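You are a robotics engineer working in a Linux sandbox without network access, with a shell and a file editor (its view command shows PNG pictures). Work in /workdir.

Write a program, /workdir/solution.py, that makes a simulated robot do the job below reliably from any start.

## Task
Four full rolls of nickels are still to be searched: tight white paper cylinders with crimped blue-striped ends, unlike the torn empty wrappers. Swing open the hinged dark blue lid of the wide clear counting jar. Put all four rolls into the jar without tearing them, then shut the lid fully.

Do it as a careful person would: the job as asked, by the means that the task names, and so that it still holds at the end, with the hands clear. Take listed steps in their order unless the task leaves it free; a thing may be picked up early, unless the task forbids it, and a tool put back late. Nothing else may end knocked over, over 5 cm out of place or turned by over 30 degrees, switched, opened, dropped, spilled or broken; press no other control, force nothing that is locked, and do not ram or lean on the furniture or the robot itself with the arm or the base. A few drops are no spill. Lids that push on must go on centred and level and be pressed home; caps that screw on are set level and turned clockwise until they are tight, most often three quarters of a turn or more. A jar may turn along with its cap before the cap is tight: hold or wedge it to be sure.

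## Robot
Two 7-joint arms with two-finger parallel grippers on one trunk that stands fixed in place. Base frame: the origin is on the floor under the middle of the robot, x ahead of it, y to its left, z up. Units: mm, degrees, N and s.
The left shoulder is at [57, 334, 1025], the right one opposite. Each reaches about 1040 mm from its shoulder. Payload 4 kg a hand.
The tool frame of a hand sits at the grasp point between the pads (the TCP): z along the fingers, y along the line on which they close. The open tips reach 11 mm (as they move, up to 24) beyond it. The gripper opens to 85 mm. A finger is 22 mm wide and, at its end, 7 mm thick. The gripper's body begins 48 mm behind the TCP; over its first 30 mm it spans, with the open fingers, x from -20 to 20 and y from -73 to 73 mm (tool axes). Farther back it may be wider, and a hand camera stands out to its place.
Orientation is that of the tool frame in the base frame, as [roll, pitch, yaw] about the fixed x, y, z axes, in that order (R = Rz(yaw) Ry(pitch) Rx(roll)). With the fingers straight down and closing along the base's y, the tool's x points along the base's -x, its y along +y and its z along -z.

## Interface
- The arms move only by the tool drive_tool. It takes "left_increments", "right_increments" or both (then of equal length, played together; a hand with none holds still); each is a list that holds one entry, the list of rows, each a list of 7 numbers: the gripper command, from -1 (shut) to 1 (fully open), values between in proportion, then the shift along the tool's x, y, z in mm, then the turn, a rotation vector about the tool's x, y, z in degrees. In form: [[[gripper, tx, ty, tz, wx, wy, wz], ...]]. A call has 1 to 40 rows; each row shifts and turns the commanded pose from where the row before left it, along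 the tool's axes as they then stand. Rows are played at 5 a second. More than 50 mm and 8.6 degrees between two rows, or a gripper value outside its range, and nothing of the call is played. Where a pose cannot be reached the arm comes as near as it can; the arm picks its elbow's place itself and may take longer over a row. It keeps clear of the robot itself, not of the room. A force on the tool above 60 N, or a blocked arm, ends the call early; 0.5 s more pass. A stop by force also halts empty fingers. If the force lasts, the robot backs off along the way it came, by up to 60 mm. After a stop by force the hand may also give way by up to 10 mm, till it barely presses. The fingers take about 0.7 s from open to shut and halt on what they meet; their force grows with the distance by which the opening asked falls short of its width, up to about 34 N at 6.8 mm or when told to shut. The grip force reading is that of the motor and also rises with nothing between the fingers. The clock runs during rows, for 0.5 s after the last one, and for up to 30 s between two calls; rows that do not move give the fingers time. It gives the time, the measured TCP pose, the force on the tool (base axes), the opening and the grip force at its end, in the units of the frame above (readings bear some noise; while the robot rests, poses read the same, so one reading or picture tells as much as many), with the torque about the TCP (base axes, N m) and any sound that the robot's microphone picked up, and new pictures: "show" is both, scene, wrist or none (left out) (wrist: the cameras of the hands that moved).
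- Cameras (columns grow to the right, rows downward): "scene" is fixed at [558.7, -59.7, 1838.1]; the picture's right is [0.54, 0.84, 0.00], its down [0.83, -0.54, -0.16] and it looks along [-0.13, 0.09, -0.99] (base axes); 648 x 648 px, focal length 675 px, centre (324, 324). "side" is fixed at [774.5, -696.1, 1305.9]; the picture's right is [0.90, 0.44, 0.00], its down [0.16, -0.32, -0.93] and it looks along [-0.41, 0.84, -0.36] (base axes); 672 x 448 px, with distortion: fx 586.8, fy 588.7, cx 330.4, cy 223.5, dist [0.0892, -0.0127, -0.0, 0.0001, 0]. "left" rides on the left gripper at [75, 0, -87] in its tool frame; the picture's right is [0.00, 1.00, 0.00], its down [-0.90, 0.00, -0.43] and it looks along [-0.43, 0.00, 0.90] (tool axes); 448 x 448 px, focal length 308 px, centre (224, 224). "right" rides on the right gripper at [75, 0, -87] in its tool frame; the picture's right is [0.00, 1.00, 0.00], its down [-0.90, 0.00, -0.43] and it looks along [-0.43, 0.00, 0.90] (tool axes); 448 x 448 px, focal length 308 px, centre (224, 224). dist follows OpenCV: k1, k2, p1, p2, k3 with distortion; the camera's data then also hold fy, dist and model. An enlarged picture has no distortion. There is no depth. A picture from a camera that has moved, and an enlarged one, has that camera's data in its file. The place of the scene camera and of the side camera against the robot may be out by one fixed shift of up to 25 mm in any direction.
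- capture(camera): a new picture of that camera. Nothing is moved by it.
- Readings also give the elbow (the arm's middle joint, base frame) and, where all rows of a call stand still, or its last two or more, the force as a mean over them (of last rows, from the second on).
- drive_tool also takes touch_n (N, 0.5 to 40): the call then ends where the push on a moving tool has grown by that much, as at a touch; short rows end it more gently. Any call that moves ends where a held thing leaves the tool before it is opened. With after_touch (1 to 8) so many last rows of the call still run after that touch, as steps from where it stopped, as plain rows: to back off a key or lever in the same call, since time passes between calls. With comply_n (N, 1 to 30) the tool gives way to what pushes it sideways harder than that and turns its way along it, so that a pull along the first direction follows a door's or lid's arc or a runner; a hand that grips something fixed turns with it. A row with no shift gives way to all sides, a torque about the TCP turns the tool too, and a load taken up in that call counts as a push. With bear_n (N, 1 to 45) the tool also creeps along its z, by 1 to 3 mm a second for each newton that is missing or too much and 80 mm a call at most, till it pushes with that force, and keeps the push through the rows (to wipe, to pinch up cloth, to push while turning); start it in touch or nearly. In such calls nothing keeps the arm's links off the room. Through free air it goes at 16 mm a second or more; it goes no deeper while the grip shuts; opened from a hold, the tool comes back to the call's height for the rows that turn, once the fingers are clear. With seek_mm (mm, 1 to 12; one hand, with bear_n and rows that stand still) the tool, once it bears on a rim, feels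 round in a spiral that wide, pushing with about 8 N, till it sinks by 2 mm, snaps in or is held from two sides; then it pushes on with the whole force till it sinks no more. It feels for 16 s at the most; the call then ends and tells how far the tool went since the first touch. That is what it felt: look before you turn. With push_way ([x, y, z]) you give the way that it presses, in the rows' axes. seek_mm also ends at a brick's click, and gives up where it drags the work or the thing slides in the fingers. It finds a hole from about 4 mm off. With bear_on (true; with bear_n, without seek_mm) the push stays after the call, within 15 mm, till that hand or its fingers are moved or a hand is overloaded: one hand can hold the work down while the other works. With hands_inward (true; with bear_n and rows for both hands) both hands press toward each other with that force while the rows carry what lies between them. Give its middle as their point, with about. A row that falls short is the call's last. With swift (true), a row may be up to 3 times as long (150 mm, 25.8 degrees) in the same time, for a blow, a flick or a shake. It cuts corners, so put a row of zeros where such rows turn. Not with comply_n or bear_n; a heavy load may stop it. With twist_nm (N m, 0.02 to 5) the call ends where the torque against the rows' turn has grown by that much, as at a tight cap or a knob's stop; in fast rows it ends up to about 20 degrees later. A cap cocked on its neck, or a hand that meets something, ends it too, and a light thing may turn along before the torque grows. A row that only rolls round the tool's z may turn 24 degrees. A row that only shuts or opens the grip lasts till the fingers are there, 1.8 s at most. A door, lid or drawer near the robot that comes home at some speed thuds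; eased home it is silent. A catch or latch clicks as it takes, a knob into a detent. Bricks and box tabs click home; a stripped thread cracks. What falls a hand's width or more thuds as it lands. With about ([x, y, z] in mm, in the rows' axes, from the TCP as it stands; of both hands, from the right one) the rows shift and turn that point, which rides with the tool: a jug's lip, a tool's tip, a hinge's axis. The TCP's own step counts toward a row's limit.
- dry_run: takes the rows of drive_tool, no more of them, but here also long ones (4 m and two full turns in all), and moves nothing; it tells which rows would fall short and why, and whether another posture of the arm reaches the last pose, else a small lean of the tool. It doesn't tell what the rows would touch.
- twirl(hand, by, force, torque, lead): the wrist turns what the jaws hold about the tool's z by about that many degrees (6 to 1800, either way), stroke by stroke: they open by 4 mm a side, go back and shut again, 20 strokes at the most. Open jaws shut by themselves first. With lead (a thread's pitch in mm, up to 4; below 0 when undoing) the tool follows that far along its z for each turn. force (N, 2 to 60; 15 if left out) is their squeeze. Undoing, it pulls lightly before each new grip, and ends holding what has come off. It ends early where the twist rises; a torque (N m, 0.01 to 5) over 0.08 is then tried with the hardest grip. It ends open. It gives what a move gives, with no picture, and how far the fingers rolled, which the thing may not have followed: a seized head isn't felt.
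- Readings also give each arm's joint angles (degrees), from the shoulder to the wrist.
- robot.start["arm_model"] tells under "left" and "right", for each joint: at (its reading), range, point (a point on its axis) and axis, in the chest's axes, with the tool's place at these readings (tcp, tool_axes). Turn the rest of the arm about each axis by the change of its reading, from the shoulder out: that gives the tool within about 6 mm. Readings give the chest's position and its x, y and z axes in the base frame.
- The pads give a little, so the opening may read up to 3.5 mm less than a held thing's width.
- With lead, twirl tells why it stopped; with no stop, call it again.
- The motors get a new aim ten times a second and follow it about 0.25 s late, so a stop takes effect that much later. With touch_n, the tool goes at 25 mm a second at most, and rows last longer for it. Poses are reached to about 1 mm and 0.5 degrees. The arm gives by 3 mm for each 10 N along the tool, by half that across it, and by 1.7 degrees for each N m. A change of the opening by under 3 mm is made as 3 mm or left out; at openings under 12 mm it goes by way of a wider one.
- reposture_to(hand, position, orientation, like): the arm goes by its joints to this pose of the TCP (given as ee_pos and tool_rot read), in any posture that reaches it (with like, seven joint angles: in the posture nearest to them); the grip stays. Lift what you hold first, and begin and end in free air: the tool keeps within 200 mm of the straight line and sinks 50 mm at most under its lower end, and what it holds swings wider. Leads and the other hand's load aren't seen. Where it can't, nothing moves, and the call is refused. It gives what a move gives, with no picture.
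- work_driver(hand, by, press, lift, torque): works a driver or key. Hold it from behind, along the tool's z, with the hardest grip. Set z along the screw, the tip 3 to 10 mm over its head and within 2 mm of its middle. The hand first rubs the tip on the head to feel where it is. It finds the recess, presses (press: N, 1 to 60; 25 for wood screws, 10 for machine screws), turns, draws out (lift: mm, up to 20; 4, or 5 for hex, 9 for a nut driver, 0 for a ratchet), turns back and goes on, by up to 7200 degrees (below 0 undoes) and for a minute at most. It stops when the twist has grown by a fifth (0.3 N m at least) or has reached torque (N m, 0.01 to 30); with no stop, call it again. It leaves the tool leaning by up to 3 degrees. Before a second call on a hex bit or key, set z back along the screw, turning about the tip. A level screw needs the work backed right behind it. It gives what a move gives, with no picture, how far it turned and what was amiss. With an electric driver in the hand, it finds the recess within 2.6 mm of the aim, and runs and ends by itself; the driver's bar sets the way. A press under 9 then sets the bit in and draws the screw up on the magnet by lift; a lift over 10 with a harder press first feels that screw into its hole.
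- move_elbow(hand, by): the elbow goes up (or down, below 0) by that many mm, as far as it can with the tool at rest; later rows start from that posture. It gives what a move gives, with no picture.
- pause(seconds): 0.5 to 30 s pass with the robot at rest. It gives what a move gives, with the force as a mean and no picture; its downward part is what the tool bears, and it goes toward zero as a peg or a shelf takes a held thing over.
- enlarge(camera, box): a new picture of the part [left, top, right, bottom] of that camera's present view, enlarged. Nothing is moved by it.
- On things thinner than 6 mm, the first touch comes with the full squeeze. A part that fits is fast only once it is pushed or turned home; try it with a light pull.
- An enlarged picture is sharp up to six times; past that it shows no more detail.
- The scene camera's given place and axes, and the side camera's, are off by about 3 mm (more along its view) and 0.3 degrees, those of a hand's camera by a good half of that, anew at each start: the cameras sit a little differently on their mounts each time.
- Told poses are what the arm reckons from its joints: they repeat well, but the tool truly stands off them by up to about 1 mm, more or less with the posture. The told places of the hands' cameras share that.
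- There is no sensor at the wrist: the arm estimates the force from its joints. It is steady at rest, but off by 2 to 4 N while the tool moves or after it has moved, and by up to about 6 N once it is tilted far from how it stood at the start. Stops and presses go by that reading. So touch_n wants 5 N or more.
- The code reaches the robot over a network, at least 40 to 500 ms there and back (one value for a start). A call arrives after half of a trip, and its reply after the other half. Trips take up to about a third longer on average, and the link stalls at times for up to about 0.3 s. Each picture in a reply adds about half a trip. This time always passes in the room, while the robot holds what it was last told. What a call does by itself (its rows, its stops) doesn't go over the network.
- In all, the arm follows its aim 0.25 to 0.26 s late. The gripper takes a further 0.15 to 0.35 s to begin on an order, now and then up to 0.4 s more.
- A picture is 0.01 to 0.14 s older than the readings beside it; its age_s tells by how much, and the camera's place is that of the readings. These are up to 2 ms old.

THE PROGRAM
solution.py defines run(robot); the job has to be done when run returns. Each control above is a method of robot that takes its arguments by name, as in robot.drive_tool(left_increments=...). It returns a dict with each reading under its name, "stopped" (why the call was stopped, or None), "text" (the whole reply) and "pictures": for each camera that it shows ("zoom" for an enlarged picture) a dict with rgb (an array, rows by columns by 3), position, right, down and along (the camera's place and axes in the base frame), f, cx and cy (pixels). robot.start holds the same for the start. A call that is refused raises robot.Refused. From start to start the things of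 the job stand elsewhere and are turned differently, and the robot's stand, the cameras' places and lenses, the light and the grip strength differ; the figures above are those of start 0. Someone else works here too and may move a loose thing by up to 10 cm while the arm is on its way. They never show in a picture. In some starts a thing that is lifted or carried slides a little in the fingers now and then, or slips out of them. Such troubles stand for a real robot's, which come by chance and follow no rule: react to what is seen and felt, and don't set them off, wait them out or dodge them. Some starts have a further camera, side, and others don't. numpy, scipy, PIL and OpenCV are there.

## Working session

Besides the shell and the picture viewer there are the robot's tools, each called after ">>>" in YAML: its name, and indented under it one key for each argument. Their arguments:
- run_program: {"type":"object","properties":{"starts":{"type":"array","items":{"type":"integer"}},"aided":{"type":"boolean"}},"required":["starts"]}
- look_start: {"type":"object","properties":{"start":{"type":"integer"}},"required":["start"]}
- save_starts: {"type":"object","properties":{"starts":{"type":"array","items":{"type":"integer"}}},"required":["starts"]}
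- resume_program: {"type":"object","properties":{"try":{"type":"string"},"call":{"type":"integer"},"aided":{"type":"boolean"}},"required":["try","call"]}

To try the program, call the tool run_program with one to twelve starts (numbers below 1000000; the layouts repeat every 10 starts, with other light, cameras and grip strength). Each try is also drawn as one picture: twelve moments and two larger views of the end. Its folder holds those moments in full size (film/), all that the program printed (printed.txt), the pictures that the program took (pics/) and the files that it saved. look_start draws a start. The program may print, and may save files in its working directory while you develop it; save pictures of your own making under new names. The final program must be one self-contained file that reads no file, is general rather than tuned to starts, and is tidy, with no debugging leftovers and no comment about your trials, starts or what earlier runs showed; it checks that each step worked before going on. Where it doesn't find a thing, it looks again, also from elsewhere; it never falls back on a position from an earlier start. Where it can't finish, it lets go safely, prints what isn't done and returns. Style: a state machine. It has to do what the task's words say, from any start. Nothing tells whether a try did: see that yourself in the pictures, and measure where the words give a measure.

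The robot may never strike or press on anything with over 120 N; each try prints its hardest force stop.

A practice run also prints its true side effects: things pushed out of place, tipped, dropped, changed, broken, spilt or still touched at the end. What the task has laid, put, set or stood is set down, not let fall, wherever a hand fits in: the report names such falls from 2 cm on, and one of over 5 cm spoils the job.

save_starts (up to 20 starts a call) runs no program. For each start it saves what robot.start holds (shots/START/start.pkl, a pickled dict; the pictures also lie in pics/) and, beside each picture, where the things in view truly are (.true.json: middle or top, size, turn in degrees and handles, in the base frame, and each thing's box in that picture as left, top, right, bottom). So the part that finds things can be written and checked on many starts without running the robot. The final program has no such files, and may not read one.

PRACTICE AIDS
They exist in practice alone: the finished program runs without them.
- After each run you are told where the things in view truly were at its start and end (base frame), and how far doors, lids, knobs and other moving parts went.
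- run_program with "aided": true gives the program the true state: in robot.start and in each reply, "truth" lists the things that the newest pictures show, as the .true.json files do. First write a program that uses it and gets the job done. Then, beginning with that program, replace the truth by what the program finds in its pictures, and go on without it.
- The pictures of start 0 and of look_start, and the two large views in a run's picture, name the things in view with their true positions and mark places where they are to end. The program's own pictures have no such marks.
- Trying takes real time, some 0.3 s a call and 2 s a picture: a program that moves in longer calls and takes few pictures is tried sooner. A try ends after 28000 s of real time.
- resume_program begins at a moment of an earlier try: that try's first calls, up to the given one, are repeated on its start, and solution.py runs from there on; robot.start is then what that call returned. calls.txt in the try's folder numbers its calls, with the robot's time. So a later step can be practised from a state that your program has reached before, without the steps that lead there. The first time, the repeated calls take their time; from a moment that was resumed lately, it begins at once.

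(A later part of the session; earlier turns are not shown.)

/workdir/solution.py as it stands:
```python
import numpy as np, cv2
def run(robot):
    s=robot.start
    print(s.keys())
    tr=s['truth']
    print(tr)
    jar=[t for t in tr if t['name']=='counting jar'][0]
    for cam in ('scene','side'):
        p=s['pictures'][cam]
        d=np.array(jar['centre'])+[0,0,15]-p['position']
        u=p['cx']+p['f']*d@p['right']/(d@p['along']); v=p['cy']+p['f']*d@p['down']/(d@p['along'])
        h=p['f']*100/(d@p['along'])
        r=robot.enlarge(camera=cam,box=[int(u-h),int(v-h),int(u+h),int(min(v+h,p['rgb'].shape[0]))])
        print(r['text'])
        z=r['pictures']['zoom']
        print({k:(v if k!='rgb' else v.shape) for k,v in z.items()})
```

View /workdir/v/side_a.png

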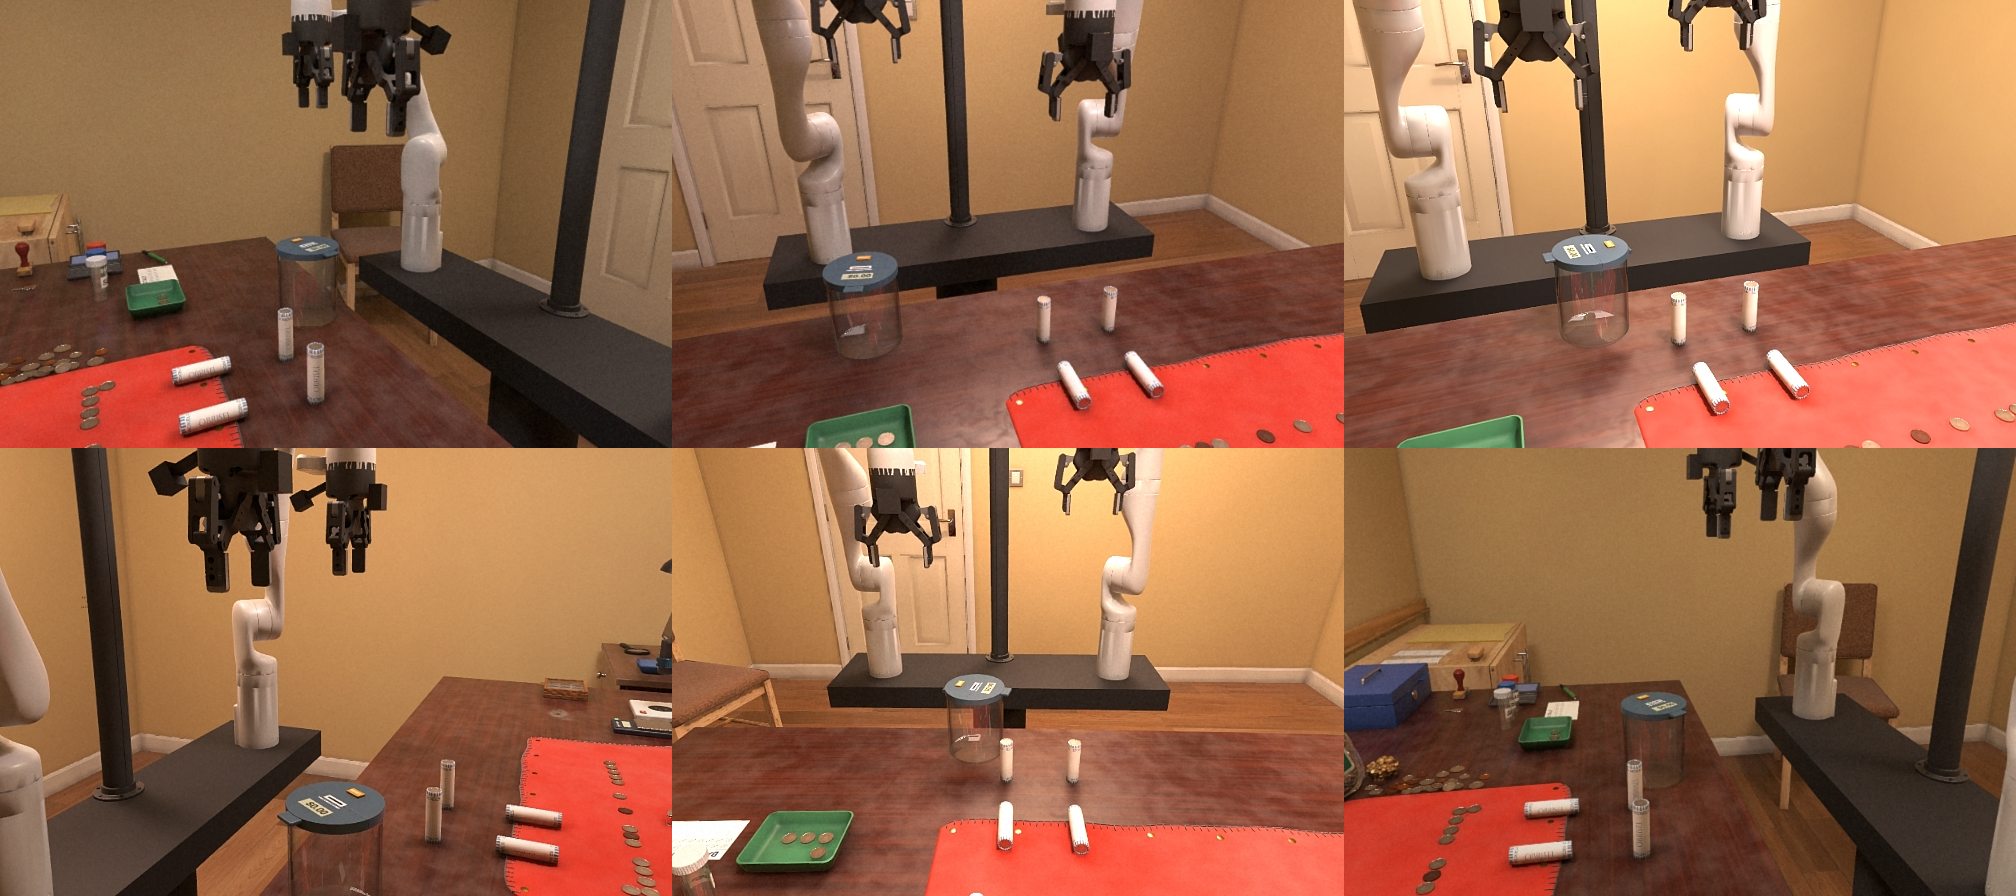

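>>> run_program:
  starts: [0,2]
  aided: true

```text
start 0: the program ran to its end; ended at 0 s after 2 calls; force stops 0; side effects: none; picture: runs/002_start0/film.png
truly, at the start (base frame, mm): counting jar lid middle [447.0, -128.0, 897.0], turned to -0.0 degrees (shut 0.0, open 110.0); nickel roll middle [710.0, 81.0, 774.0], turned -90.0 degrees; counting jar middle [448.0, -128.0, 825.0], turned -95.0 degrees; nickel roll middle [715.0, 191.0, 774.0], turned -90.0 degrees; nickel roll middle [580.0, 80.0, 800.0], turned -90.0 degrees; nickel roll middle [580.0, 200.0, 800.0], turned -90.0 degrees; crimped wrapper end middle [580.0, 200.0, 833.0], turned -90.0 degrees; jar reset button middle [478.0, -131.0, 904.0], slid to -0.0 (shut 0.0, open 2.0); crimped wrapper end middle [580.0, 80.0, 833.0], turned -90.0 degrees; crimped wrapper end middle [682.0, 191.0, 774.0], turned -90.0 degrees
truly, at the end (base frame, mm): counting jar lid middle [447.0, -128.0, 897.0], turned to -0.0 degrees (shut 0.0, open 110.0); nickel roll middle [710.0, 81.0, 774.0], turned -90.0 degrees; counting jar middle [448.0, -128.0, 825.0], turned -95.0 degrees; nickel roll middle [715.0, 191.0, 774.0], turned -90.0 degrees; nickel roll middle [580.0, 80.0, 800.0], turned -90.0 degrees; nickel roll middle [580.0, 200.0, 800.0], turned -90.0 degrees; crimped wrapper end middle [580.0, 200.0, 833.0], turned -90.0 degrees; jar reset button middle [478.0, -131.0, 904.0], slid to -0.0 (shut 0.0, open 2.0); crimped wrapper end middle [580.0, 80.0, 833.0], turned -90.0 degrees; crimped wrapper end middle [682.0, 191.0, 774.0], turned -90.0 degrees
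truly, parts that move: counting jar lid turns from 0 (shut) to 110 (open) degrees: -0 at the start, -0 to -0 on the way, -0 at the end; jar reset button slides from 0 (shut) to 2 (open) mm: -0 at the start, -0 to -0 on the way, -0 at the end; right coin feeler slides from 0 (shut) to 5 (open) mm: -0 at the start, -0 to -0 on the way, -0 at the end; left coin feeler slides from 0 (shut) to 5 (open) mm: -0 at the start, -0 to -0 on the way, -0 at the end
'stopped', 'text', 'clock', 'left_ee_pos', 'left_tool_rot', 'left_ft_force', 'left_moment', 'left_grip_width', 'left_grip_force', 'left_joint angles', 'left_elbow', 'right_ee_pos', 'right_tool_rot', 'right_ft_force', 'right_moment', 'right_grip_width', 'right_grip_force', 'right_joint angles', 'right_elbow', 'chest position', 'chest axes', 'truth', 'pictures', 'arm_model'])
[{'name': 'counting jar lid', 'centre': [447.0, -128.0, 897.0], 'handles': [[381.0, -123.0, 899.0]], 'moves': 'turns', 'axis': [0.08, 1.0, 0.0], 'pivot': [506.0, -133.0, 893.0], 'now': -0.0, 'shut_open': [0.0, 110.0]}, {'name': 'nickel roll', 'centre': [710.0, 81.0, 774.0], 'size': [23.0, 23.0, 79.0], 'yaw': -90.0, 'tilt': 90, 'foot_top_z': [762.0, 786.0]}, {'name': 'counting jar', 'centre': [448.0, -128.0, 825.0], 'size': [110.0, 107.0, 130.0], 'yaw': -95.0, 'tilt': 0, 'foot_top_z': [760.0, 890.0]}, {'name': 'nickel roll', 'centre': [715.0, 191.0, 774.0], 'size': [23.0, 23.0, 79.0], 'yaw': -90.0, 'tilt': 90, 'foot_top_z': [762.0, 785.0]}, {'name': 'nickel roll', 'centre': [580.0, 80.0, 800.0], 'size': [23.0, 23.0, 79.0], 'yaw': -90.0, 'tilt': 0, 'foot_top_z': [760.0, 839.0]}, {'name': 'nickel roll', 'centre': [580.0, 200.0, 800.0], 'size': [23.0, 23.0, 79.0], 'yaw': -90.0, 'tilt': 0, 'foot_top_z': [760.0, 839.0]}, {'name': 'crimped wrapper end', 'centre':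 [580.0, 200.0, 833.0], 'size': [23.0, 23.0, 14.0], 'yaw': -90.0, 'tilt': 0, 'foot_top_z': [826.0, 840.0]}, {'name': 'jar reset button', 'centre': [478.0, -131.0, 904.0], 'moves': 'slides', 'axis': [0.0, 0.0, -1.0], 'now': -0.0, 'shut_open': [0.0, 2.0]}, {'name': 'crimped wrapper end', 'centre': [580.0, 80.0, 833.0], 'size': [23.0, 23.0, 14.0], 'yaw': -90.0, 'tilt': 0, 'foot_top_z': [826.0, 840.0]}, {'name': 'crimped wrapper end', 'centre': [682.0, 191.0, 774.0], 'size': [23.0, 23.0, 14.0], 'yaw': -90.0, 'tilt': 90, 'foot_top_z': [762.0, 785.0]}]
4.76 times; it has an f, cx and cy of its own
{'position': array([ 558.7,  -59.7, 1838.1]), 'right': array([0.5439, 0.8391, 0.    ]), 'down': array([ 0.8285, -0.537 , -0.159 ]), 'along': array([-0.1334,  0.0865, -0.9873]), 'f': 3215.5, 'cx': 705.2, 'cy': -9.5, 'age_s': 0.034, 'rgb': (648, 648, 3)}
3.03 times; it has an f, cx and cy of its own
{'position': array([ 774.5, -696.1, 1305.9]), 'right': array([0.8965, 0.443 , 0.    ]), 'down': array([ 0.1598, -0.3234, -0.9327]), 'along': array([-0.4131,  0.8362, -0.3607]), 'f': 1775.9, 'cx': 430.4, 'cy': -221.0, 'age_s': 0.019, 'rgb': (448, 672, 3)}

start 2: the program ran to its end; ended at 1 s after 2 calls; force stops 0; side effects: none; picture: runs/002_start2/film.png
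truly, at the start (base frame, mm): counting jar lid middle [457.0, -255.0, 897.0], turned to -0.0 degrees (shut 0.0, open 110.0); nickel roll middle [660.0, 31.0, 774.0], turned -90.0 degrees; counting jar middle [456.0, -255.0, 825.0], turned 79.0 degrees; nickel roll middle [665.0, 141.0, 774.0], turned -90.0 degrees; nickel roll middle [530.0, 30.0, 800.0], turned -90.0 degrees; nickel roll middle [530.0, 150.0, 800.0], turned -90.0 degrees; crimped wrapper end middle [530.0, 150.0, 833.0], turned -90.0 degrees; crimped wrapper end middle [530.0, 30.0, 833.0], turned -90.0 degrees; jar reset button middle [426.0, -250.0, 904.0], slid to -0.0 (shut 0.0, open 2.0); crimped wrapper end middle [632.0, 141.0, 774.0], turned -90.0 degrees; crimped wrapper end middle [627.0, 31.0, 774.0], turned -90.0 degrees
truly, at the end (base frame, mm): counting jar lid middle [457.0, -255.0, 897.0], turned to -0.0 degrees (shut 0.0, open 110.0); nickel roll middle [660.0, 31.0, 774.0], turned -90.0 degrees; counting jar middle [456.0, -255.0, 825.0], turned 79.0 degrees; nickel roll middle [665.0, 141.0, 774.0], turned -90.0 degrees; nickel roll middle [530.0, 30.0, 800.0], turned -90.0 degrees; nickel roll middle [530.0, 150.0, 800.0], turned -90.0 degrees; crimped wrapper end middle [530.0, 150.0, 833.0], turned -90.0 degrees; crimped wrapper end middle [530.0, 30.0, 833.0], turned -90.0 degrees; jar reset button middle [426.0, -250.0, 904.0], slid to -0.0 (shut 0.0, open 2.0); crimped wrapper end middle [632.0, 141.0, 774.0], turned -90.0 degrees; crimped wrapper end middle [627.0, 31.0, 774.0], turned -90.0 degrees
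truly, parts that move: counting jar lid turns from 0 (shut) to 110 (open) degrees: -0 at the start, -0 to -0 on the way, -0 at the end; jar reset button slides from 0 (shut) to 2 (open) mm: -0 at the start, -0 to -0 on the way, -0 at the end; right coin feeler slides from 0 (shut) to 5 (open) mm: -0 at the start, -0 to -0 on the way, -0 at the end; left coin feeler slides from 0 (shut) to 5 (open) mm: -0 at the start, -0 to -0 on the way, -0 at the end
left_elbow', 'right_ee_pos', 'right_tool_rot', 'right_ft_force', 'right_moment', 'right_grip_width', 'right_grip_force', 'right_joint angles', 'right_elbow', 'chest position', 'chest axes', 'truth', 'pictures', 'arm_model'])
[{'name': 'counting jar lid', 'centre': [457.0, -255.0, 897.0], 'handles': [[522.0, -268.0, 899.0]], 'moves': 'turns', 'axis': [-0.19, -0.98, 0.0], 'pivot': [399.0, -244.0, 893.0], 'now': -0.0, 'shut_open': [0.0, 110.0]}, {'name': 'nickel roll', 'centre': [660.0, 31.0, 774.0], 'size': [23.0, 23.0, 79.0], 'yaw': -90.0, 'tilt': 90, 'foot_top_z': [762.0, 786.0]}, {'name': 'counting jar', 'centre': [456.0, -255.0, 825.0], 'size': [110.0, 107.0, 130.0], 'yaw': 79.0, 'tilt': 0, 'foot_top_z': [760.0, 890.0]}, {'name': 'nickel roll', 'centre': [665.0, 141.0, 774.0], 'size': [23.0, 23.0, 79.0], 'yaw': -90.0, 'tilt': 90, 'foot_top_z': [762.0, 785.0]}, {'name': 'nickel roll', 'centre': [530.0, 30.0, 800.0], 'size': [23.0, 23.0, 79.0], 'yaw': -90.0, 'tilt': 0, 'foot_top_z': [760.0, 839.0]}, {'name': 'nickel roll', 'centre': [530.0, 150.0, 800.0], 'size': [23.0, 23.0, 79.0], 'yaw': -90.0, 'tilt': 0, 'foot_top_z': [760.0, 839.0]}, {'name': 'crimped wrapper end', 'centre': [530.0, 150.0, 833.0], 'size': [23.0, 23.0, 14.0], 'yaw': -90.0, 'tilt': 0, 'foot_top_z': [826.0, 840.0]}, {'name': 'crimped wrapper end', 'centre':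 [530.0, 30.0, 833.0], 'size': [23.0, 23.0, 14.0], 'yaw': -90.0, 'tilt': 0, 'foot_top_z': [826.0, 840.0]}, {'name': 'jar reset button', 'centre': [426.0, -250.0, 904.0], 'moves': 'slides', 'axis': [0.0, 0.0, -1.0], 'now': -0.0, 'shut_open': [0.0, 2.0]}, {'name': 'crimped wrapper end', 'centre': [632.0, 141.0, 774.0], 'size': [23.0, 23.0, 14.0], 'yaw': -90.0, 'tilt': 90, 'foot_top_z': [762.0, 785.0]}, {'name': 'crimped wrapper end', 'centre': [627.0, 31.0, 774.0], 'size': [23.0, 23.0, 14.0], 'yaw': -90.0, 'tilt': 90, 'foot_top_z': [762.0, 786.0]}]
4.15 times; it has an f, cx and cy of its own
{'position': array([ 678.8, -246.9, 1768.8]), 'right': array([0.6841, 0.7294, 0.    ]), 'down': array([ 0.6808, -0.6386, -0.3586]), 'along': array([-0.2616,  0.2454, -0.9335]), 'f': 2989.8, 'cx': 839.1, 'cy': -278.3, 'age_s': 0.041, 'rgb': (648, 648, 3)}
3.71 times; it has an f, cx and cy of its own
{'position': array([1202.6, -239.7, 1295.8]), 'right': array([0.2646, 0.9644, 0.    ]), 'down': array([ 0.3851, -0.1057, -0.9168]), 'along': array([-0.8841,  0.2426, -0.3993]), 'f': 1889.8, 'cx': 811.2, 'cy': -67.9, 'age_s': 0.025, 'rgb': (448, 672, 3)}
```

```bash
cd /workdir; ls -R runs | head -60; python3 -c "
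import cv2,glob,numpy as np
a=[cv2.imread(f) for f in sorted(glob.glob('runs/002_start*/pics/*zoom*.png'))]
print([i.shape for i in a])
W=672
def pad(i): 
    o=np.zeros((i.shape[0],W,3),np.uint8);o[:,:i.shape[1]]=i;return o
cv2.imwrite('v/z.png',np.hstack([np.vstack([pad(a[0]),pad(a[1])]),np.vstack([pad(a[2]),pad(a[3])])]))
"
```

```text
runs:
002_start0
002_start2

runs/002_start0:
calls.txt
film
film.png
pics
printed.txt
solution.py

runs/002_start0/film:
00_0s.png
01_0s.png
02_0s.png
03_0s.png
04_0s.png
05_0s.png
06_0s.png
07_0s.png
08_0s.png
09_0s.png
10_0s.png
11_0s.png

runs/002_start0/pics:
000_left.json
000_left.png
000_right.json
000_right.png
000_scene.json
000_scene.png
000_side.json
000_side.png
001_zoom.json
001_zoom.png
002_zoom.json
002_zoom.png

runs/002_start2:
calls.txt
film
film.png
pics
printed.txt
solution.py

runs/002_start2/film:
00_0s.png
01_0s.png
02_0s.png
03_0s.png
04_0s.png
05_0s.png
06_1s.png
07_1s.png
08_1s.png
09_1s.png
10_1s.png
[(648, 648, 3), (448, 672, 3), (648, 648, 3), (448, 672, 3)]
```

View /workdir/v/z.png

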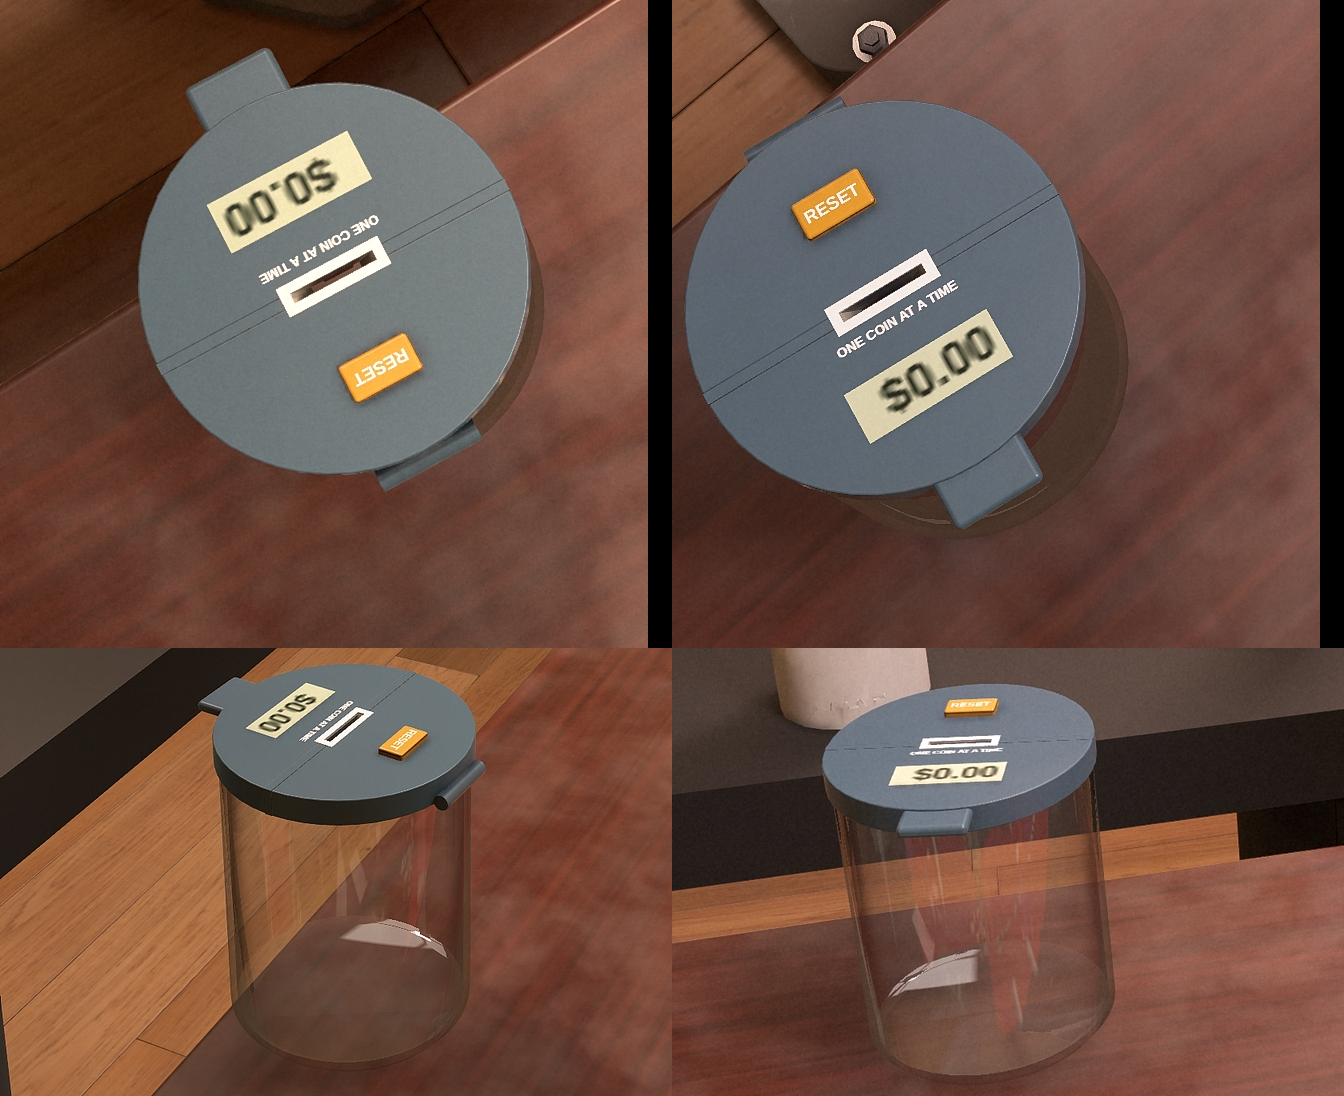

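```bash
cd /workdir; cat > rect.py <<'E'
import cv2,json,numpy as np
def rect(png,c,e,z,half=85,s=4):
    im=cv2.imread(png); p=json.load(open(png[:-4]+'.json'))
    e=np.array([e[0],e[1],0.]);e/=np.linalg.norm(e); n=np.array([-e[1],e[0],0])
    g=(np.arange(2*half*s)+.5)/s-half
    A,B=np.meshgrid(g,-g)
    P=np.array([c[0],c[1],z])+A[...,None]*e+B[...,None]*n-np.array(p['position'])
    d=P@p['along']
    o=cv2.remap(im,(p['cx']+p['f']*(P@p['right'])/d-.5).astype('f'),(p['cy']+p['f']*(P@p['down'])/d-.5).astype('f'),cv2.INTER_LINEAR)
    for k in range(-80,81,10):
        x=int((k+half)*s); cv2.line(o,(x,half*s-6),(x,half*s+6),(0,255,0),1); cv2.line(o,(half*s-6,x),(half*s+6,x),(0,255,0),1)
    return o
a=rect('runs/002_start0/pics/001_zoom.png',(448,-128),(-125,10),902)
b=rect('runs/002_start2/pics/001_zoom.png',(456,-255),(123,-24),902)
cv2.imwrite('v/z.png',np.hstack([a,b]))
E
python3 rect.py
cat > base.py <<'E'
import numpy as np, cv2
from scipy.spatial.transform import Rotation as Rot
def rot_of(rpy): return Rot.from_euler('xyz',rpy,degrees=True).as_matrix()
def rpy_of(R): return Rot.from_matrix(R).as_euler('xyz',degrees=True)
def turn(axis,deg):
    a=np.asarray(axis,float); return Rot.from_rotvec(a/np.linalg.norm(a)*np.radians(deg)).as_matrix()
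def down(az):
    "tool pointing down, tool x (camera side) toward azimuth az"
    x=np.array([np.cos(np.radians(az)),np.sin(np.radians(az)),0]); z=np.array([0,0,-1.])
    return np.column_stack([x,np.cross(z,x),z])
class Bot:
    def __init__(s,robot):
        s.r=robot; s.last=robot.start; s.g={h:robot.start[h+'_grip_width'] for h in('left','right')}
    def pose(s,h): return np.array(s.last[h+'_ee_pos']),rot_of(s.last[h+'_tool_rot'])
    def rep(s,h,tag=''):
        l=s.last
        lid=[t['now'] for t in l.get('truth',[]) if t['name']=='counting jar lid']
        jar=[(t['centre'],t['yaw'],t['tilt']) for t in l.get('truth',[]) if t['name']=='counting jar']
        print(tag,'t',l['clock'],'p',l[h+'_ee_pos'],'r',l[h+'_tool_rot'],'F',l[h+'_ft_force'],'w',l[h+'_grip_width'],l[h+'_grip_force'],'q',l[h+'_joint angles'],'stop',l['stopped'],lid,jar)
    def rows(s,h,poses,step=30,astep=6):
        p,R=s.pose(h); out=[]
        for q,Q in poses:
            q=np.array(q,float)
            rv=Rot.from_matrix(R.T@Q).as_rotvec()
            n=max(1,int(np.ceil(max(np.linalg.norm(q-p)/step,np.degrees(np.linalg.norm(rv))/astep))))
            d=(q-p)/n; dR=Rot.from_rotvec(rv/n).as_matrix()
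            for i in range(n):
                out.append([float(np.clip(s.g[h]/42.5-1,-1,1))]+(R.T@d).tolist()+np.degrees(rv/n).tolist())
                R=R@dR
            p=q;R=Q
        return out
    def go(s,h,poses,step=30,astep=6,**k):
        rows=s.rows(h,poses,step,astep)
        for i in range(0,len(rows),40):
            kk=dict(k)
            if i+40<len(rows): kk.pop('show',None)
            s.last=s.r.drive_tool(**{h+'_increments':[rows[i:i+40]]},**kk)
            if s.last['stopped']: break
        return s.last
    def grip(s,h,w,n=4,**k):
        s.g[h]=w
        s.last=s.r.drive_tool(**{h+'_increments':[[[float(np.clip(w/42.5-1,-1,1)),0,0,0,0,0,0]]*n]},**k)
        return s.last
    def zoom(s,cam,P,half):
        p=s.r.start['pictures'][cam] if cam in('scene','side') else s.r.capture(camera=cam)['pictures'][cam]
        d=np.array(P,float)-p['position']
        u=p['cx']+p['f']*d@p['right']/(d@p['along']); v=p['cy']+p['f']*d@p['down']/(d@p['along'])
        h=p['f']*half/(d@p['along']); H,W=p['rgb'].shape[:2]
        r=s.r.enlarge(camera=cam,box=[int(max(0,u-h)),int(max(0,v-h)),int(min(W,u+h)),int(min(v+h,H))])
        return r
def truth(r,name): return [t for t in r['truth'] if t['name']==name]
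E
cat > e1.py <<'E'
def run(robot):
    b=Bot(robot)
    h='right'
    side=robot.start['pictures']['side']
    P=np.array([520,-350,1000.])
    d=side['position']-P; az=np.degrees(np.arctan2(d[1],d[0]))
    print(az)
    R=down(az+180)
    print(robot.dry_run(right_increments=[b.rows(h,[(P,R)],400,90)])['text'])
    b.go(h,[(P,R)]); b.rep(h); print(b.last['text'])
    for w in (85,35,23,0):
        b.grip(h,w); b.rep(h)
        b.zoom('side',P+[0,0,70],120)
    b.go(h,[(P,down(az+270))]); b.rep(h)
    b.zoom('side',P+[0,0,110],180)
    robot.capture(camera='right')
E
cat base.py e1.py > solution.py
```

```text
(no output)
```

View /workdir/v/z.png

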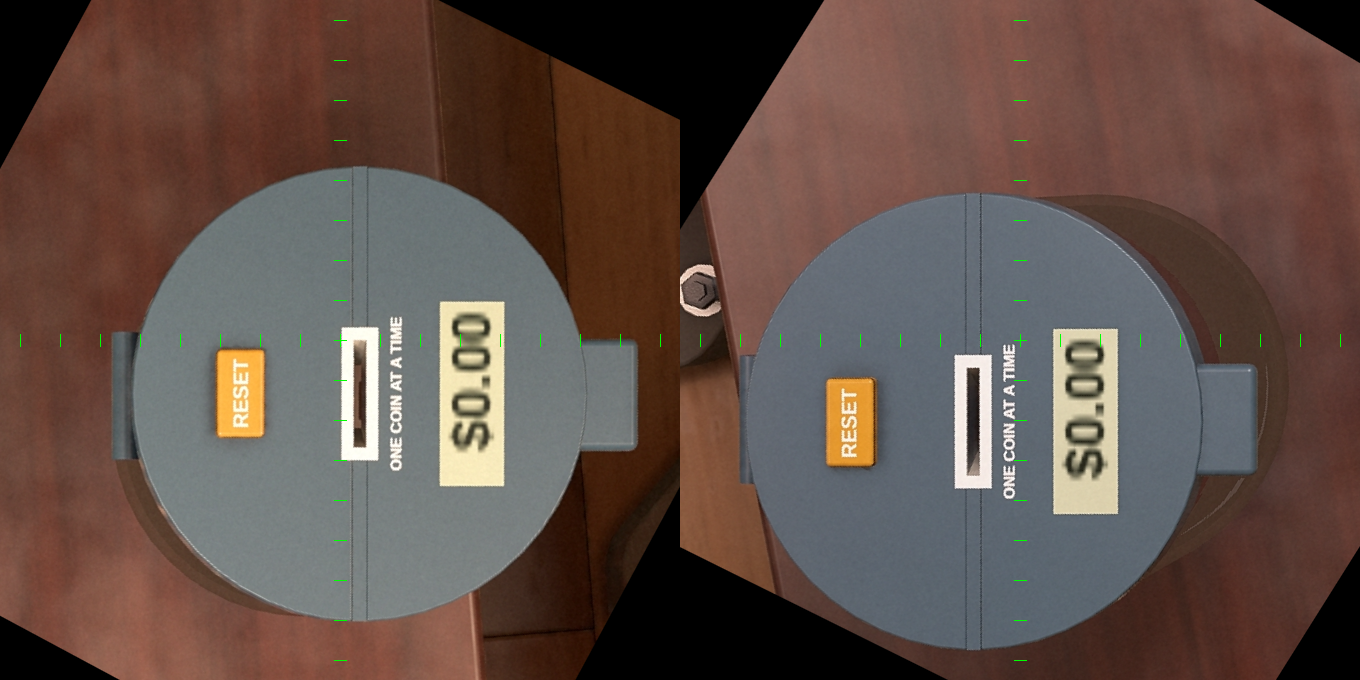

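>>> run_program:
  starts: [2]
  aided: true

```text
start 2: the program ran to its end; ended at 20 s after 13 calls; force stops 0; side effects: none; picture: runs/003_start2/film.png
truly, at the start (base frame, mm): counting jar lid middle [457.0, -255.0, 897.0], turned to -0.0 degrees (shut 0.0, open 110.0); nickel roll middle [660.0, 31.0, 774.0], turned -90.0 degrees; counting jar middle [456.0, -255.0, 825.0], turned 79.0 degrees; nickel roll middle [665.0, 141.0, 774.0], turned -90.0 degrees; nickel roll middle [530.0, 30.0, 800.0], turned -90.0 degrees; nickel roll middle [530.0, 150.0, 800.0], turned -90.0 degrees; crimped wrapper end middle [530.0, 150.0, 833.0], turned -90.0 degrees; crimped wrapper end middle [530.0, 30.0, 833.0], turned -90.0 degrees; jar reset button middle [426.0, -250.0, 904.0], slid to -0.0 (shut 0.0, open 2.0); crimped wrapper end middle [632.0, 141.0, 774.0], turned -90.0 degrees; crimped wrapper end middle [627.0, 31.0, 774.0], turned -90.0 degrees
truly, at the end (base frame, mm): counting jar lid middle [457.0, -255.0, 897.0], turned to -0.0 degrees (shut 0.0, open 110.0); nickel roll middle [660.0, 31.0, 774.0], turned -90.0 degrees; counting jar middle [456.0, -255.0, 825.0], turned 79.0 degrees; nickel roll middle [665.0, 141.0, 774.0], turned -90.0 degrees; nickel roll middle [530.0, 30.0, 800.0], turned -90.0 degrees; nickel roll middle [530.0, 150.0, 800.0], turned -90.0 degrees; right coin feeler middle [458.0, -244.0, 895.0], slid to -0.0 (shut 0.0, open 5.0); jar reset button middle [426.0, -250.0, 904.0], slid to -0.0 (shut 0.0, open 2.0); nickel middle [680.0, -294.0, 765.0], turned 10.0 degrees; nickel middle [680.0, -267.0, 765.0], turned -40.0 degrees; index card middle [675.0, -440.0, 760.0], turned -90.0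 degrees; coin tray middle [695.0, -270.0, 773.0], turned -90.0 degrees; crimped wrapper end middle [530.0, 150.0, 833.0], turned -90.0 degrees; nickel middle [680.0, -240.0, 765.0], turned -90.0 degrees; tube cap middle [790.0, -345.0, 843.0], turned -90.0 degrees; crimped wrapper end middle [530.0, 30.0, 833.0], turned -90.0 degrees
truly, parts that move: counting jar lid turns from 0 (shut) to 110 (open) degrees: -0 at the start, -0 to -0 on the way, -0 at the end; jar reset button slides from 0 (shut) to 2 (open) mm: -0 at the start, -0 to -0 on the way, -0 at the end; right coin feeler slides from 0 (shut) to 5 (open) mm: -0 at the start, -0 to -0 on the way, -0 at the end
9.178972033668627
every row is in reach
 t 4.1 p [520.2, -350.1, 999.7] r [-179.9, -0.1, -171.2] F [-1.1, 1.4, -0.9] w 85.2 0.1 q [-28.1, 28.2, -40.0, 85.2, 18.6, 73.4, 175.0] stop None [-0.0] [([456.0, -255.0, 825.0], 79.0, 0)]
clock: 4.1
left_ee_pos: [444.3, 117.8, 1126.4]
left_tool_rot: [-179.9, 0.0, 179.9]
left_ft_force: [0.6, 0.6, 1.3]
left_moment: [0.09, 0.07, 0.05]
left_grip_width: 85.2
left_grip_force: 0.1
left_joint angles: [14.1, 18.8, -22.2, 70.5, 6.9, 92.0, 145.1]
left_elbow: [190.1, 303.2, 1424.1]
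right_ee_pos: [520.2, -350.1, 999.7]
right_tool_rot: [-179.9, -0.1, -171.2]
right_ft_force: [-1.1, 1.4, -0.9]
right_moment: [-0.07, -0.07, 0.12]
right_grip_width: 85.2
right_grip_force: 0.1
right_joint angles: [-28.1, 28.2, -40.0, 85.2, 18.6, 73.4, 175.0]
right_elbow: [229.1, -428.0, 1396.9]
right joints allow a turn about the tool's z of: [360.0, -40.0]
chest position: [-0.2, 0.1, 1024.9]
chest axes: [[1.0, 0.0, 0.0], [0.0, 1.0, 0.0], [0.0, 0.0, 1.0]]
 t 6.0 p [519.9, -350.3, 1000.0] r [-179.8, 0.0, -171.2] F [-0.9, 0.6, -1.2] w 85.2 0.0 q [-28.0, 28.1, -39.9, 85.3, 18.6, 73.3, 174.9] stop None [-0.0] [([456.0, -255.0, 825.0], 79.0, 0)]
 t 9.2 p [520.0, -350.3, 1000.1] r [-179.8, 0.0, -170.8] F [-0.2, -1.2, -1.1] w 35.2 0.1 q [-28.1, 28.1, -40.0, 85.3, 18.6, 73.3, 175.2] stop None [-0.0] [([456.0, -255.0, 825.0], 79.0, 0)]
 t 12.2 p [520.0, -350.3, 1000.1] r [-179.8, 0.0, -170.8] F [-0.3, -1.2, -1.0] w 23.2 0.0 q [-28.1, 28.1, -40.0, 85.3, 18.6, 73.3, 175.2] stop None [-0.0] [([456.0, -255.0, 825.0], 79.0, 0)]
 t 15.2 p [520.0, -350.3, 1000.1] r [-179.8, 0.0, -170.8] F [-0.2, -1.4, -1.1] w 0.0 27.6 q [-28.1, 28.1, -40.0, 85.3, 18.6, 73.3, 175.2] stop None [-0.0] [([456.0, -255.0, 825.0], 79.0, 0)]
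 t 18.5 p [519.7, -349.6, 999.7] r [-180.0, 0.3, -128.0] F [0.1, 1.7, -0.5] w 0.0 27.3 q [-37.2, 72.3, -117.5, 85.2, 72.5, 117.2, 175.3] stop None [-0.0] [([456.0, -255.0, 825.0], 79.0, 0)]
```

```bash
cd /workdir; ls runs/003_start2/pics; cat runs/003_start2/calls.txt | cut -c1-200; cat > mon.py <<'E'
import cv2,sys,numpy as np
out,cols=sys.argv[1],int(sys.argv[2]); fs=sys.argv[3:]
sc=1.0
if fs[0].startswith('s='): sc=float(fs[0][2:]); fs=fs[1:]
a=[cv2.resize(cv2.imread(f),None,fx=sc,fy=sc,interpolation=cv2.INTER_AREA) for f in fs]
H=max(i.shape[0] for i in a);W=max(i.shape[1] for i in a)
rows=(len(a)+cols-1)//cols
m=np.zeros((rows*H,cols*W,3),np.uint8)
for k,i in enumerate(a):
    y,x=k//cols*H,k%cols*W
    m[y:y+i.shape[0],x:x+i.shape[1]]=i
    cv2.putText(m,fs[k].split('/')[-1][:-4],(x+3,y+14),0,.5,(0,255,0),1)
cv2.imwrite(out,m)
E
python3 mon.py v/z.png 3 runs/003_start2/pics/*zoom.png runs/003_start2/pics/01*_right.png
```

```text
000_left.json
000_left.png
000_right.json
000_right.png
000_scene.json
000_scene.png
000_side.json
000_side.png
005_zoom.json
005_zoom.png
007_zoom.json
007_zoom.png
010_zoom.json
010_zoom.png
012_zoom.json
012_zoom.png
015_zoom.json
015_zoom.png
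016_right.json
016_right.png
1 0.3 s dry_run
2 4.1 s drive_tool
3 6.0 s drive_tool
4 6.4 s enlarge
5 9.2 s drive_tool
6 9.7 s enlarge
7 12.2 s drive_tool
8 12.7 s enlarge
9 15.2 s drive_tool
10 15.6 s enlarge
11 18.5 s drive_tool
12 19.0 s enlarge
13 19.8 s capture
```

View /workdir/v/z.png

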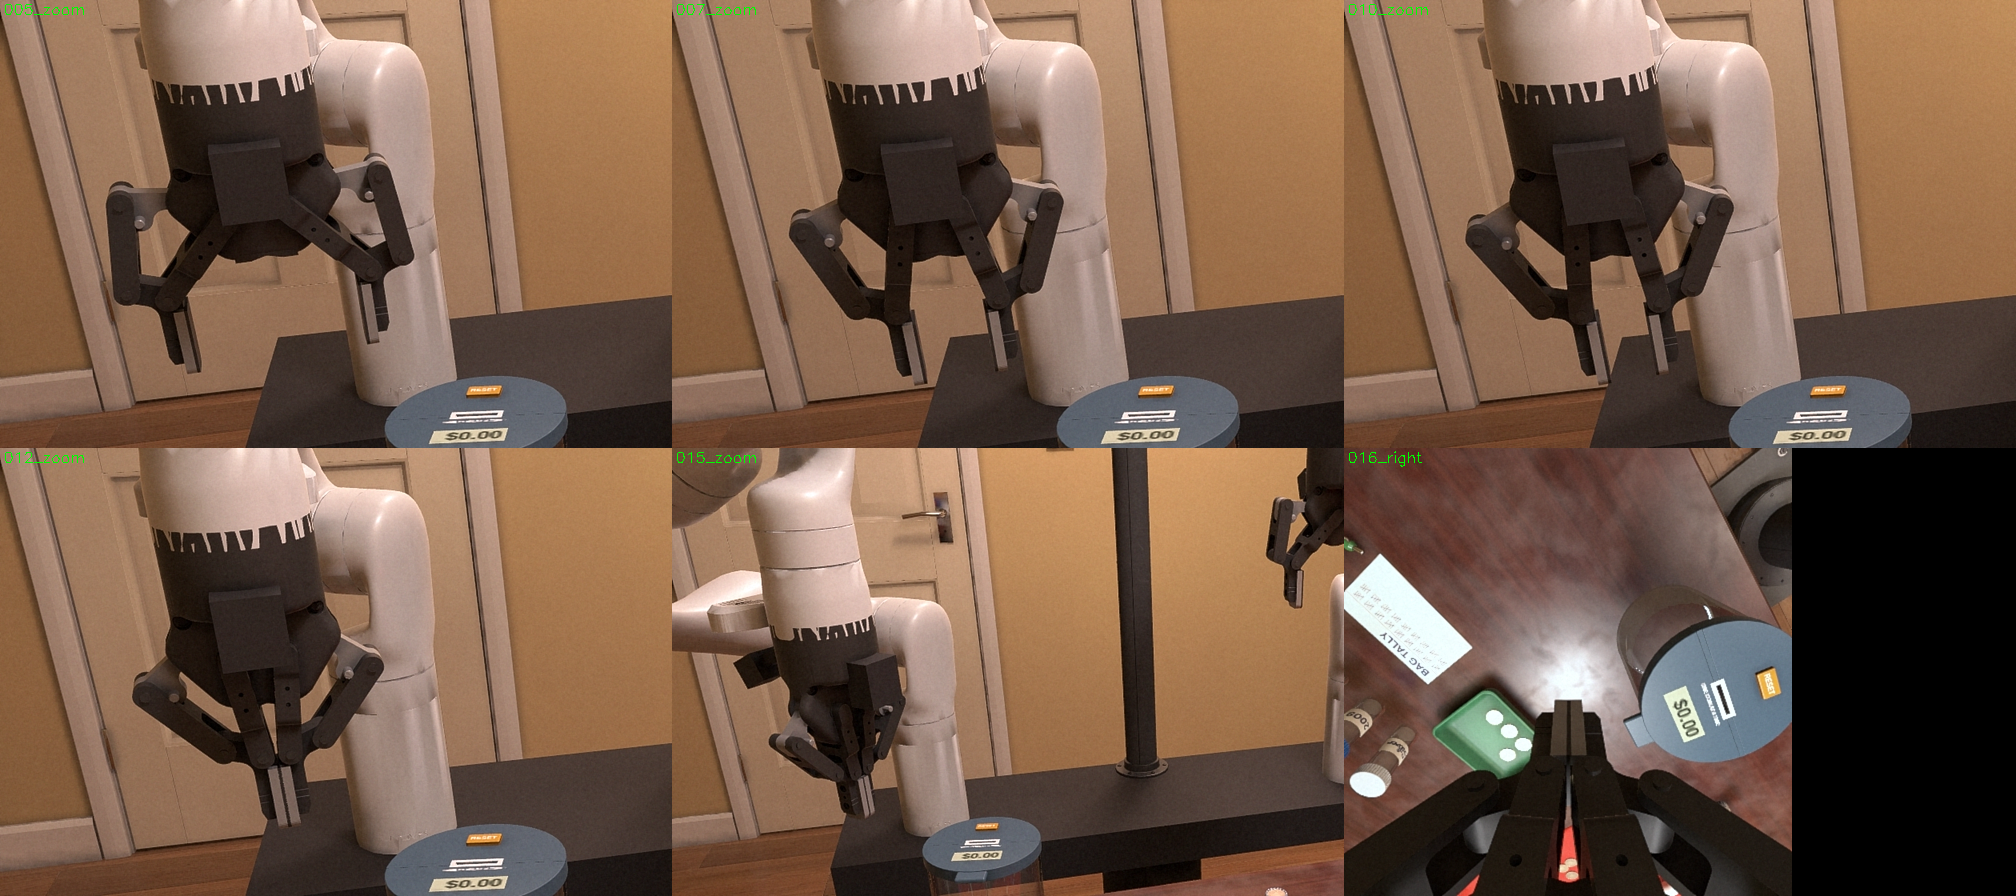

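```bash
cd /workdir; cat > rect2.py <<'E'
import cv2,json,numpy as np
from base import *
def rect(png,p0,R,s=4,xoff=10):
    im=cv2.imread(png); p=json.load(open(png[:-4]+'.json'))
    y=(np.arange(200*s)+.5)/s-100; z=(np.arange(180*s)+.5)/s-130
    A,B=np.meshgrid(y,z)
    P=p0+xoff*R[:,0]+A[...,None]*R[:,1]+B[...,None]*R[:,2]-np.array(p['position'])
    d=P@p['along']
    o=cv2.remap(im,(p['cx']+p['f']*(P@p['right'])/d-.5).astype('f'),(p['cy']+p['f']*(P@p['down'])/d-.5).astype('f'),cv2.INTER_LINEAR)
    o=np.clip(o*1.6,0,255).astype('uint8')
    for k in range(-100,101,10):
        cv2.line(o,((k+100)*s,0),((k+100)*s,9999),(0,255,0) if k%50==0 else (0,120,0),1)
        cv2.line(o,(0,(k+130)*s),(9999,(k+130)*s),(0,255,0) if k%50==0 else (0,120,0),1)
    return o
R=rot_of([-179.8,0,-170.8]);p0=np.array([520,-350.3,1000.1])
cv2.imwrite('v/z.png',np.hstack([rect(f'runs/003_start2/pics/{k}_zoom.png',p0,R,xoff=-12) for k in('007','010')]))
E
python3 rect2.py
```

```text
(no output)
```

View /workdir/v/z.png

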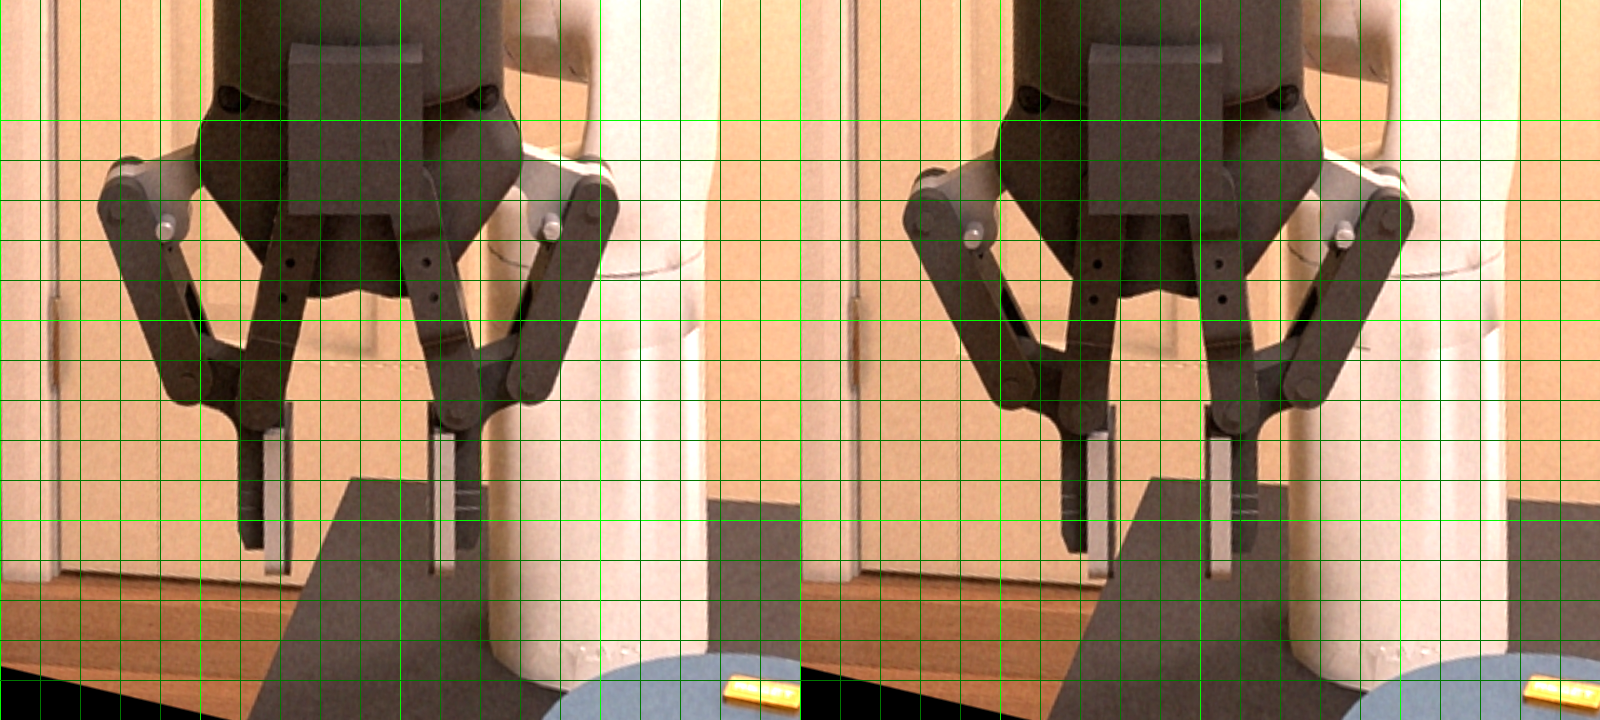

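```bash
cd /workdir; cat > e2.py <<'E'
def run(robot):
    b=Bot(robot)
    h='right'
    lid=truth(robot.start,'counting jar lid')[0]
    piv=np.array(lid['pivot']); e=np.array(lid['handles'][0])-piv; e[2]=0; e/=np.linalg.norm(e)
    az=np.degrees(np.arctan2(e[1],e[0])); ax=np.cross(e,[0,0,1])
    def lidpose(th,rel,out=0):
        Q=turn(ax,th)
        R=turn(ax,-rel)@down(az)
        corner=piv+e*(58.5+57.5+out)+[0,0,3.0]
        p=corner-R[:,2]*23.5+R[:,0]*11
        return piv+Q@(p-piv),Q@R
    b.g[h]=45
    p,R=lidpose(0,35)
    b.go(h,[(p-R[:,2]*60,R)]); b.rep(h)
    b.go(h,[(p,R)],step=10,show='wrist'); b.rep(h)
    b.grip(h,26); b.rep(h)
    b.zoom('side',piv+e*60,110)
    for th in (1,2,4,6,10,15,20,30,40):
        b.go(h,[lidpose(th,35)],step=4,astep=2); b.r.pause(seconds=.5); b.last=b.r.capture(camera='side'); b.rep(h,th)
    b.grip(h,45,n=10,show='scene'); b.rep(h)
    print(b.last['text'])
    b.zoom('side',piv+e*60,110)
E
cat base.py e2.py > solution.py
```

```text
(no output)
```

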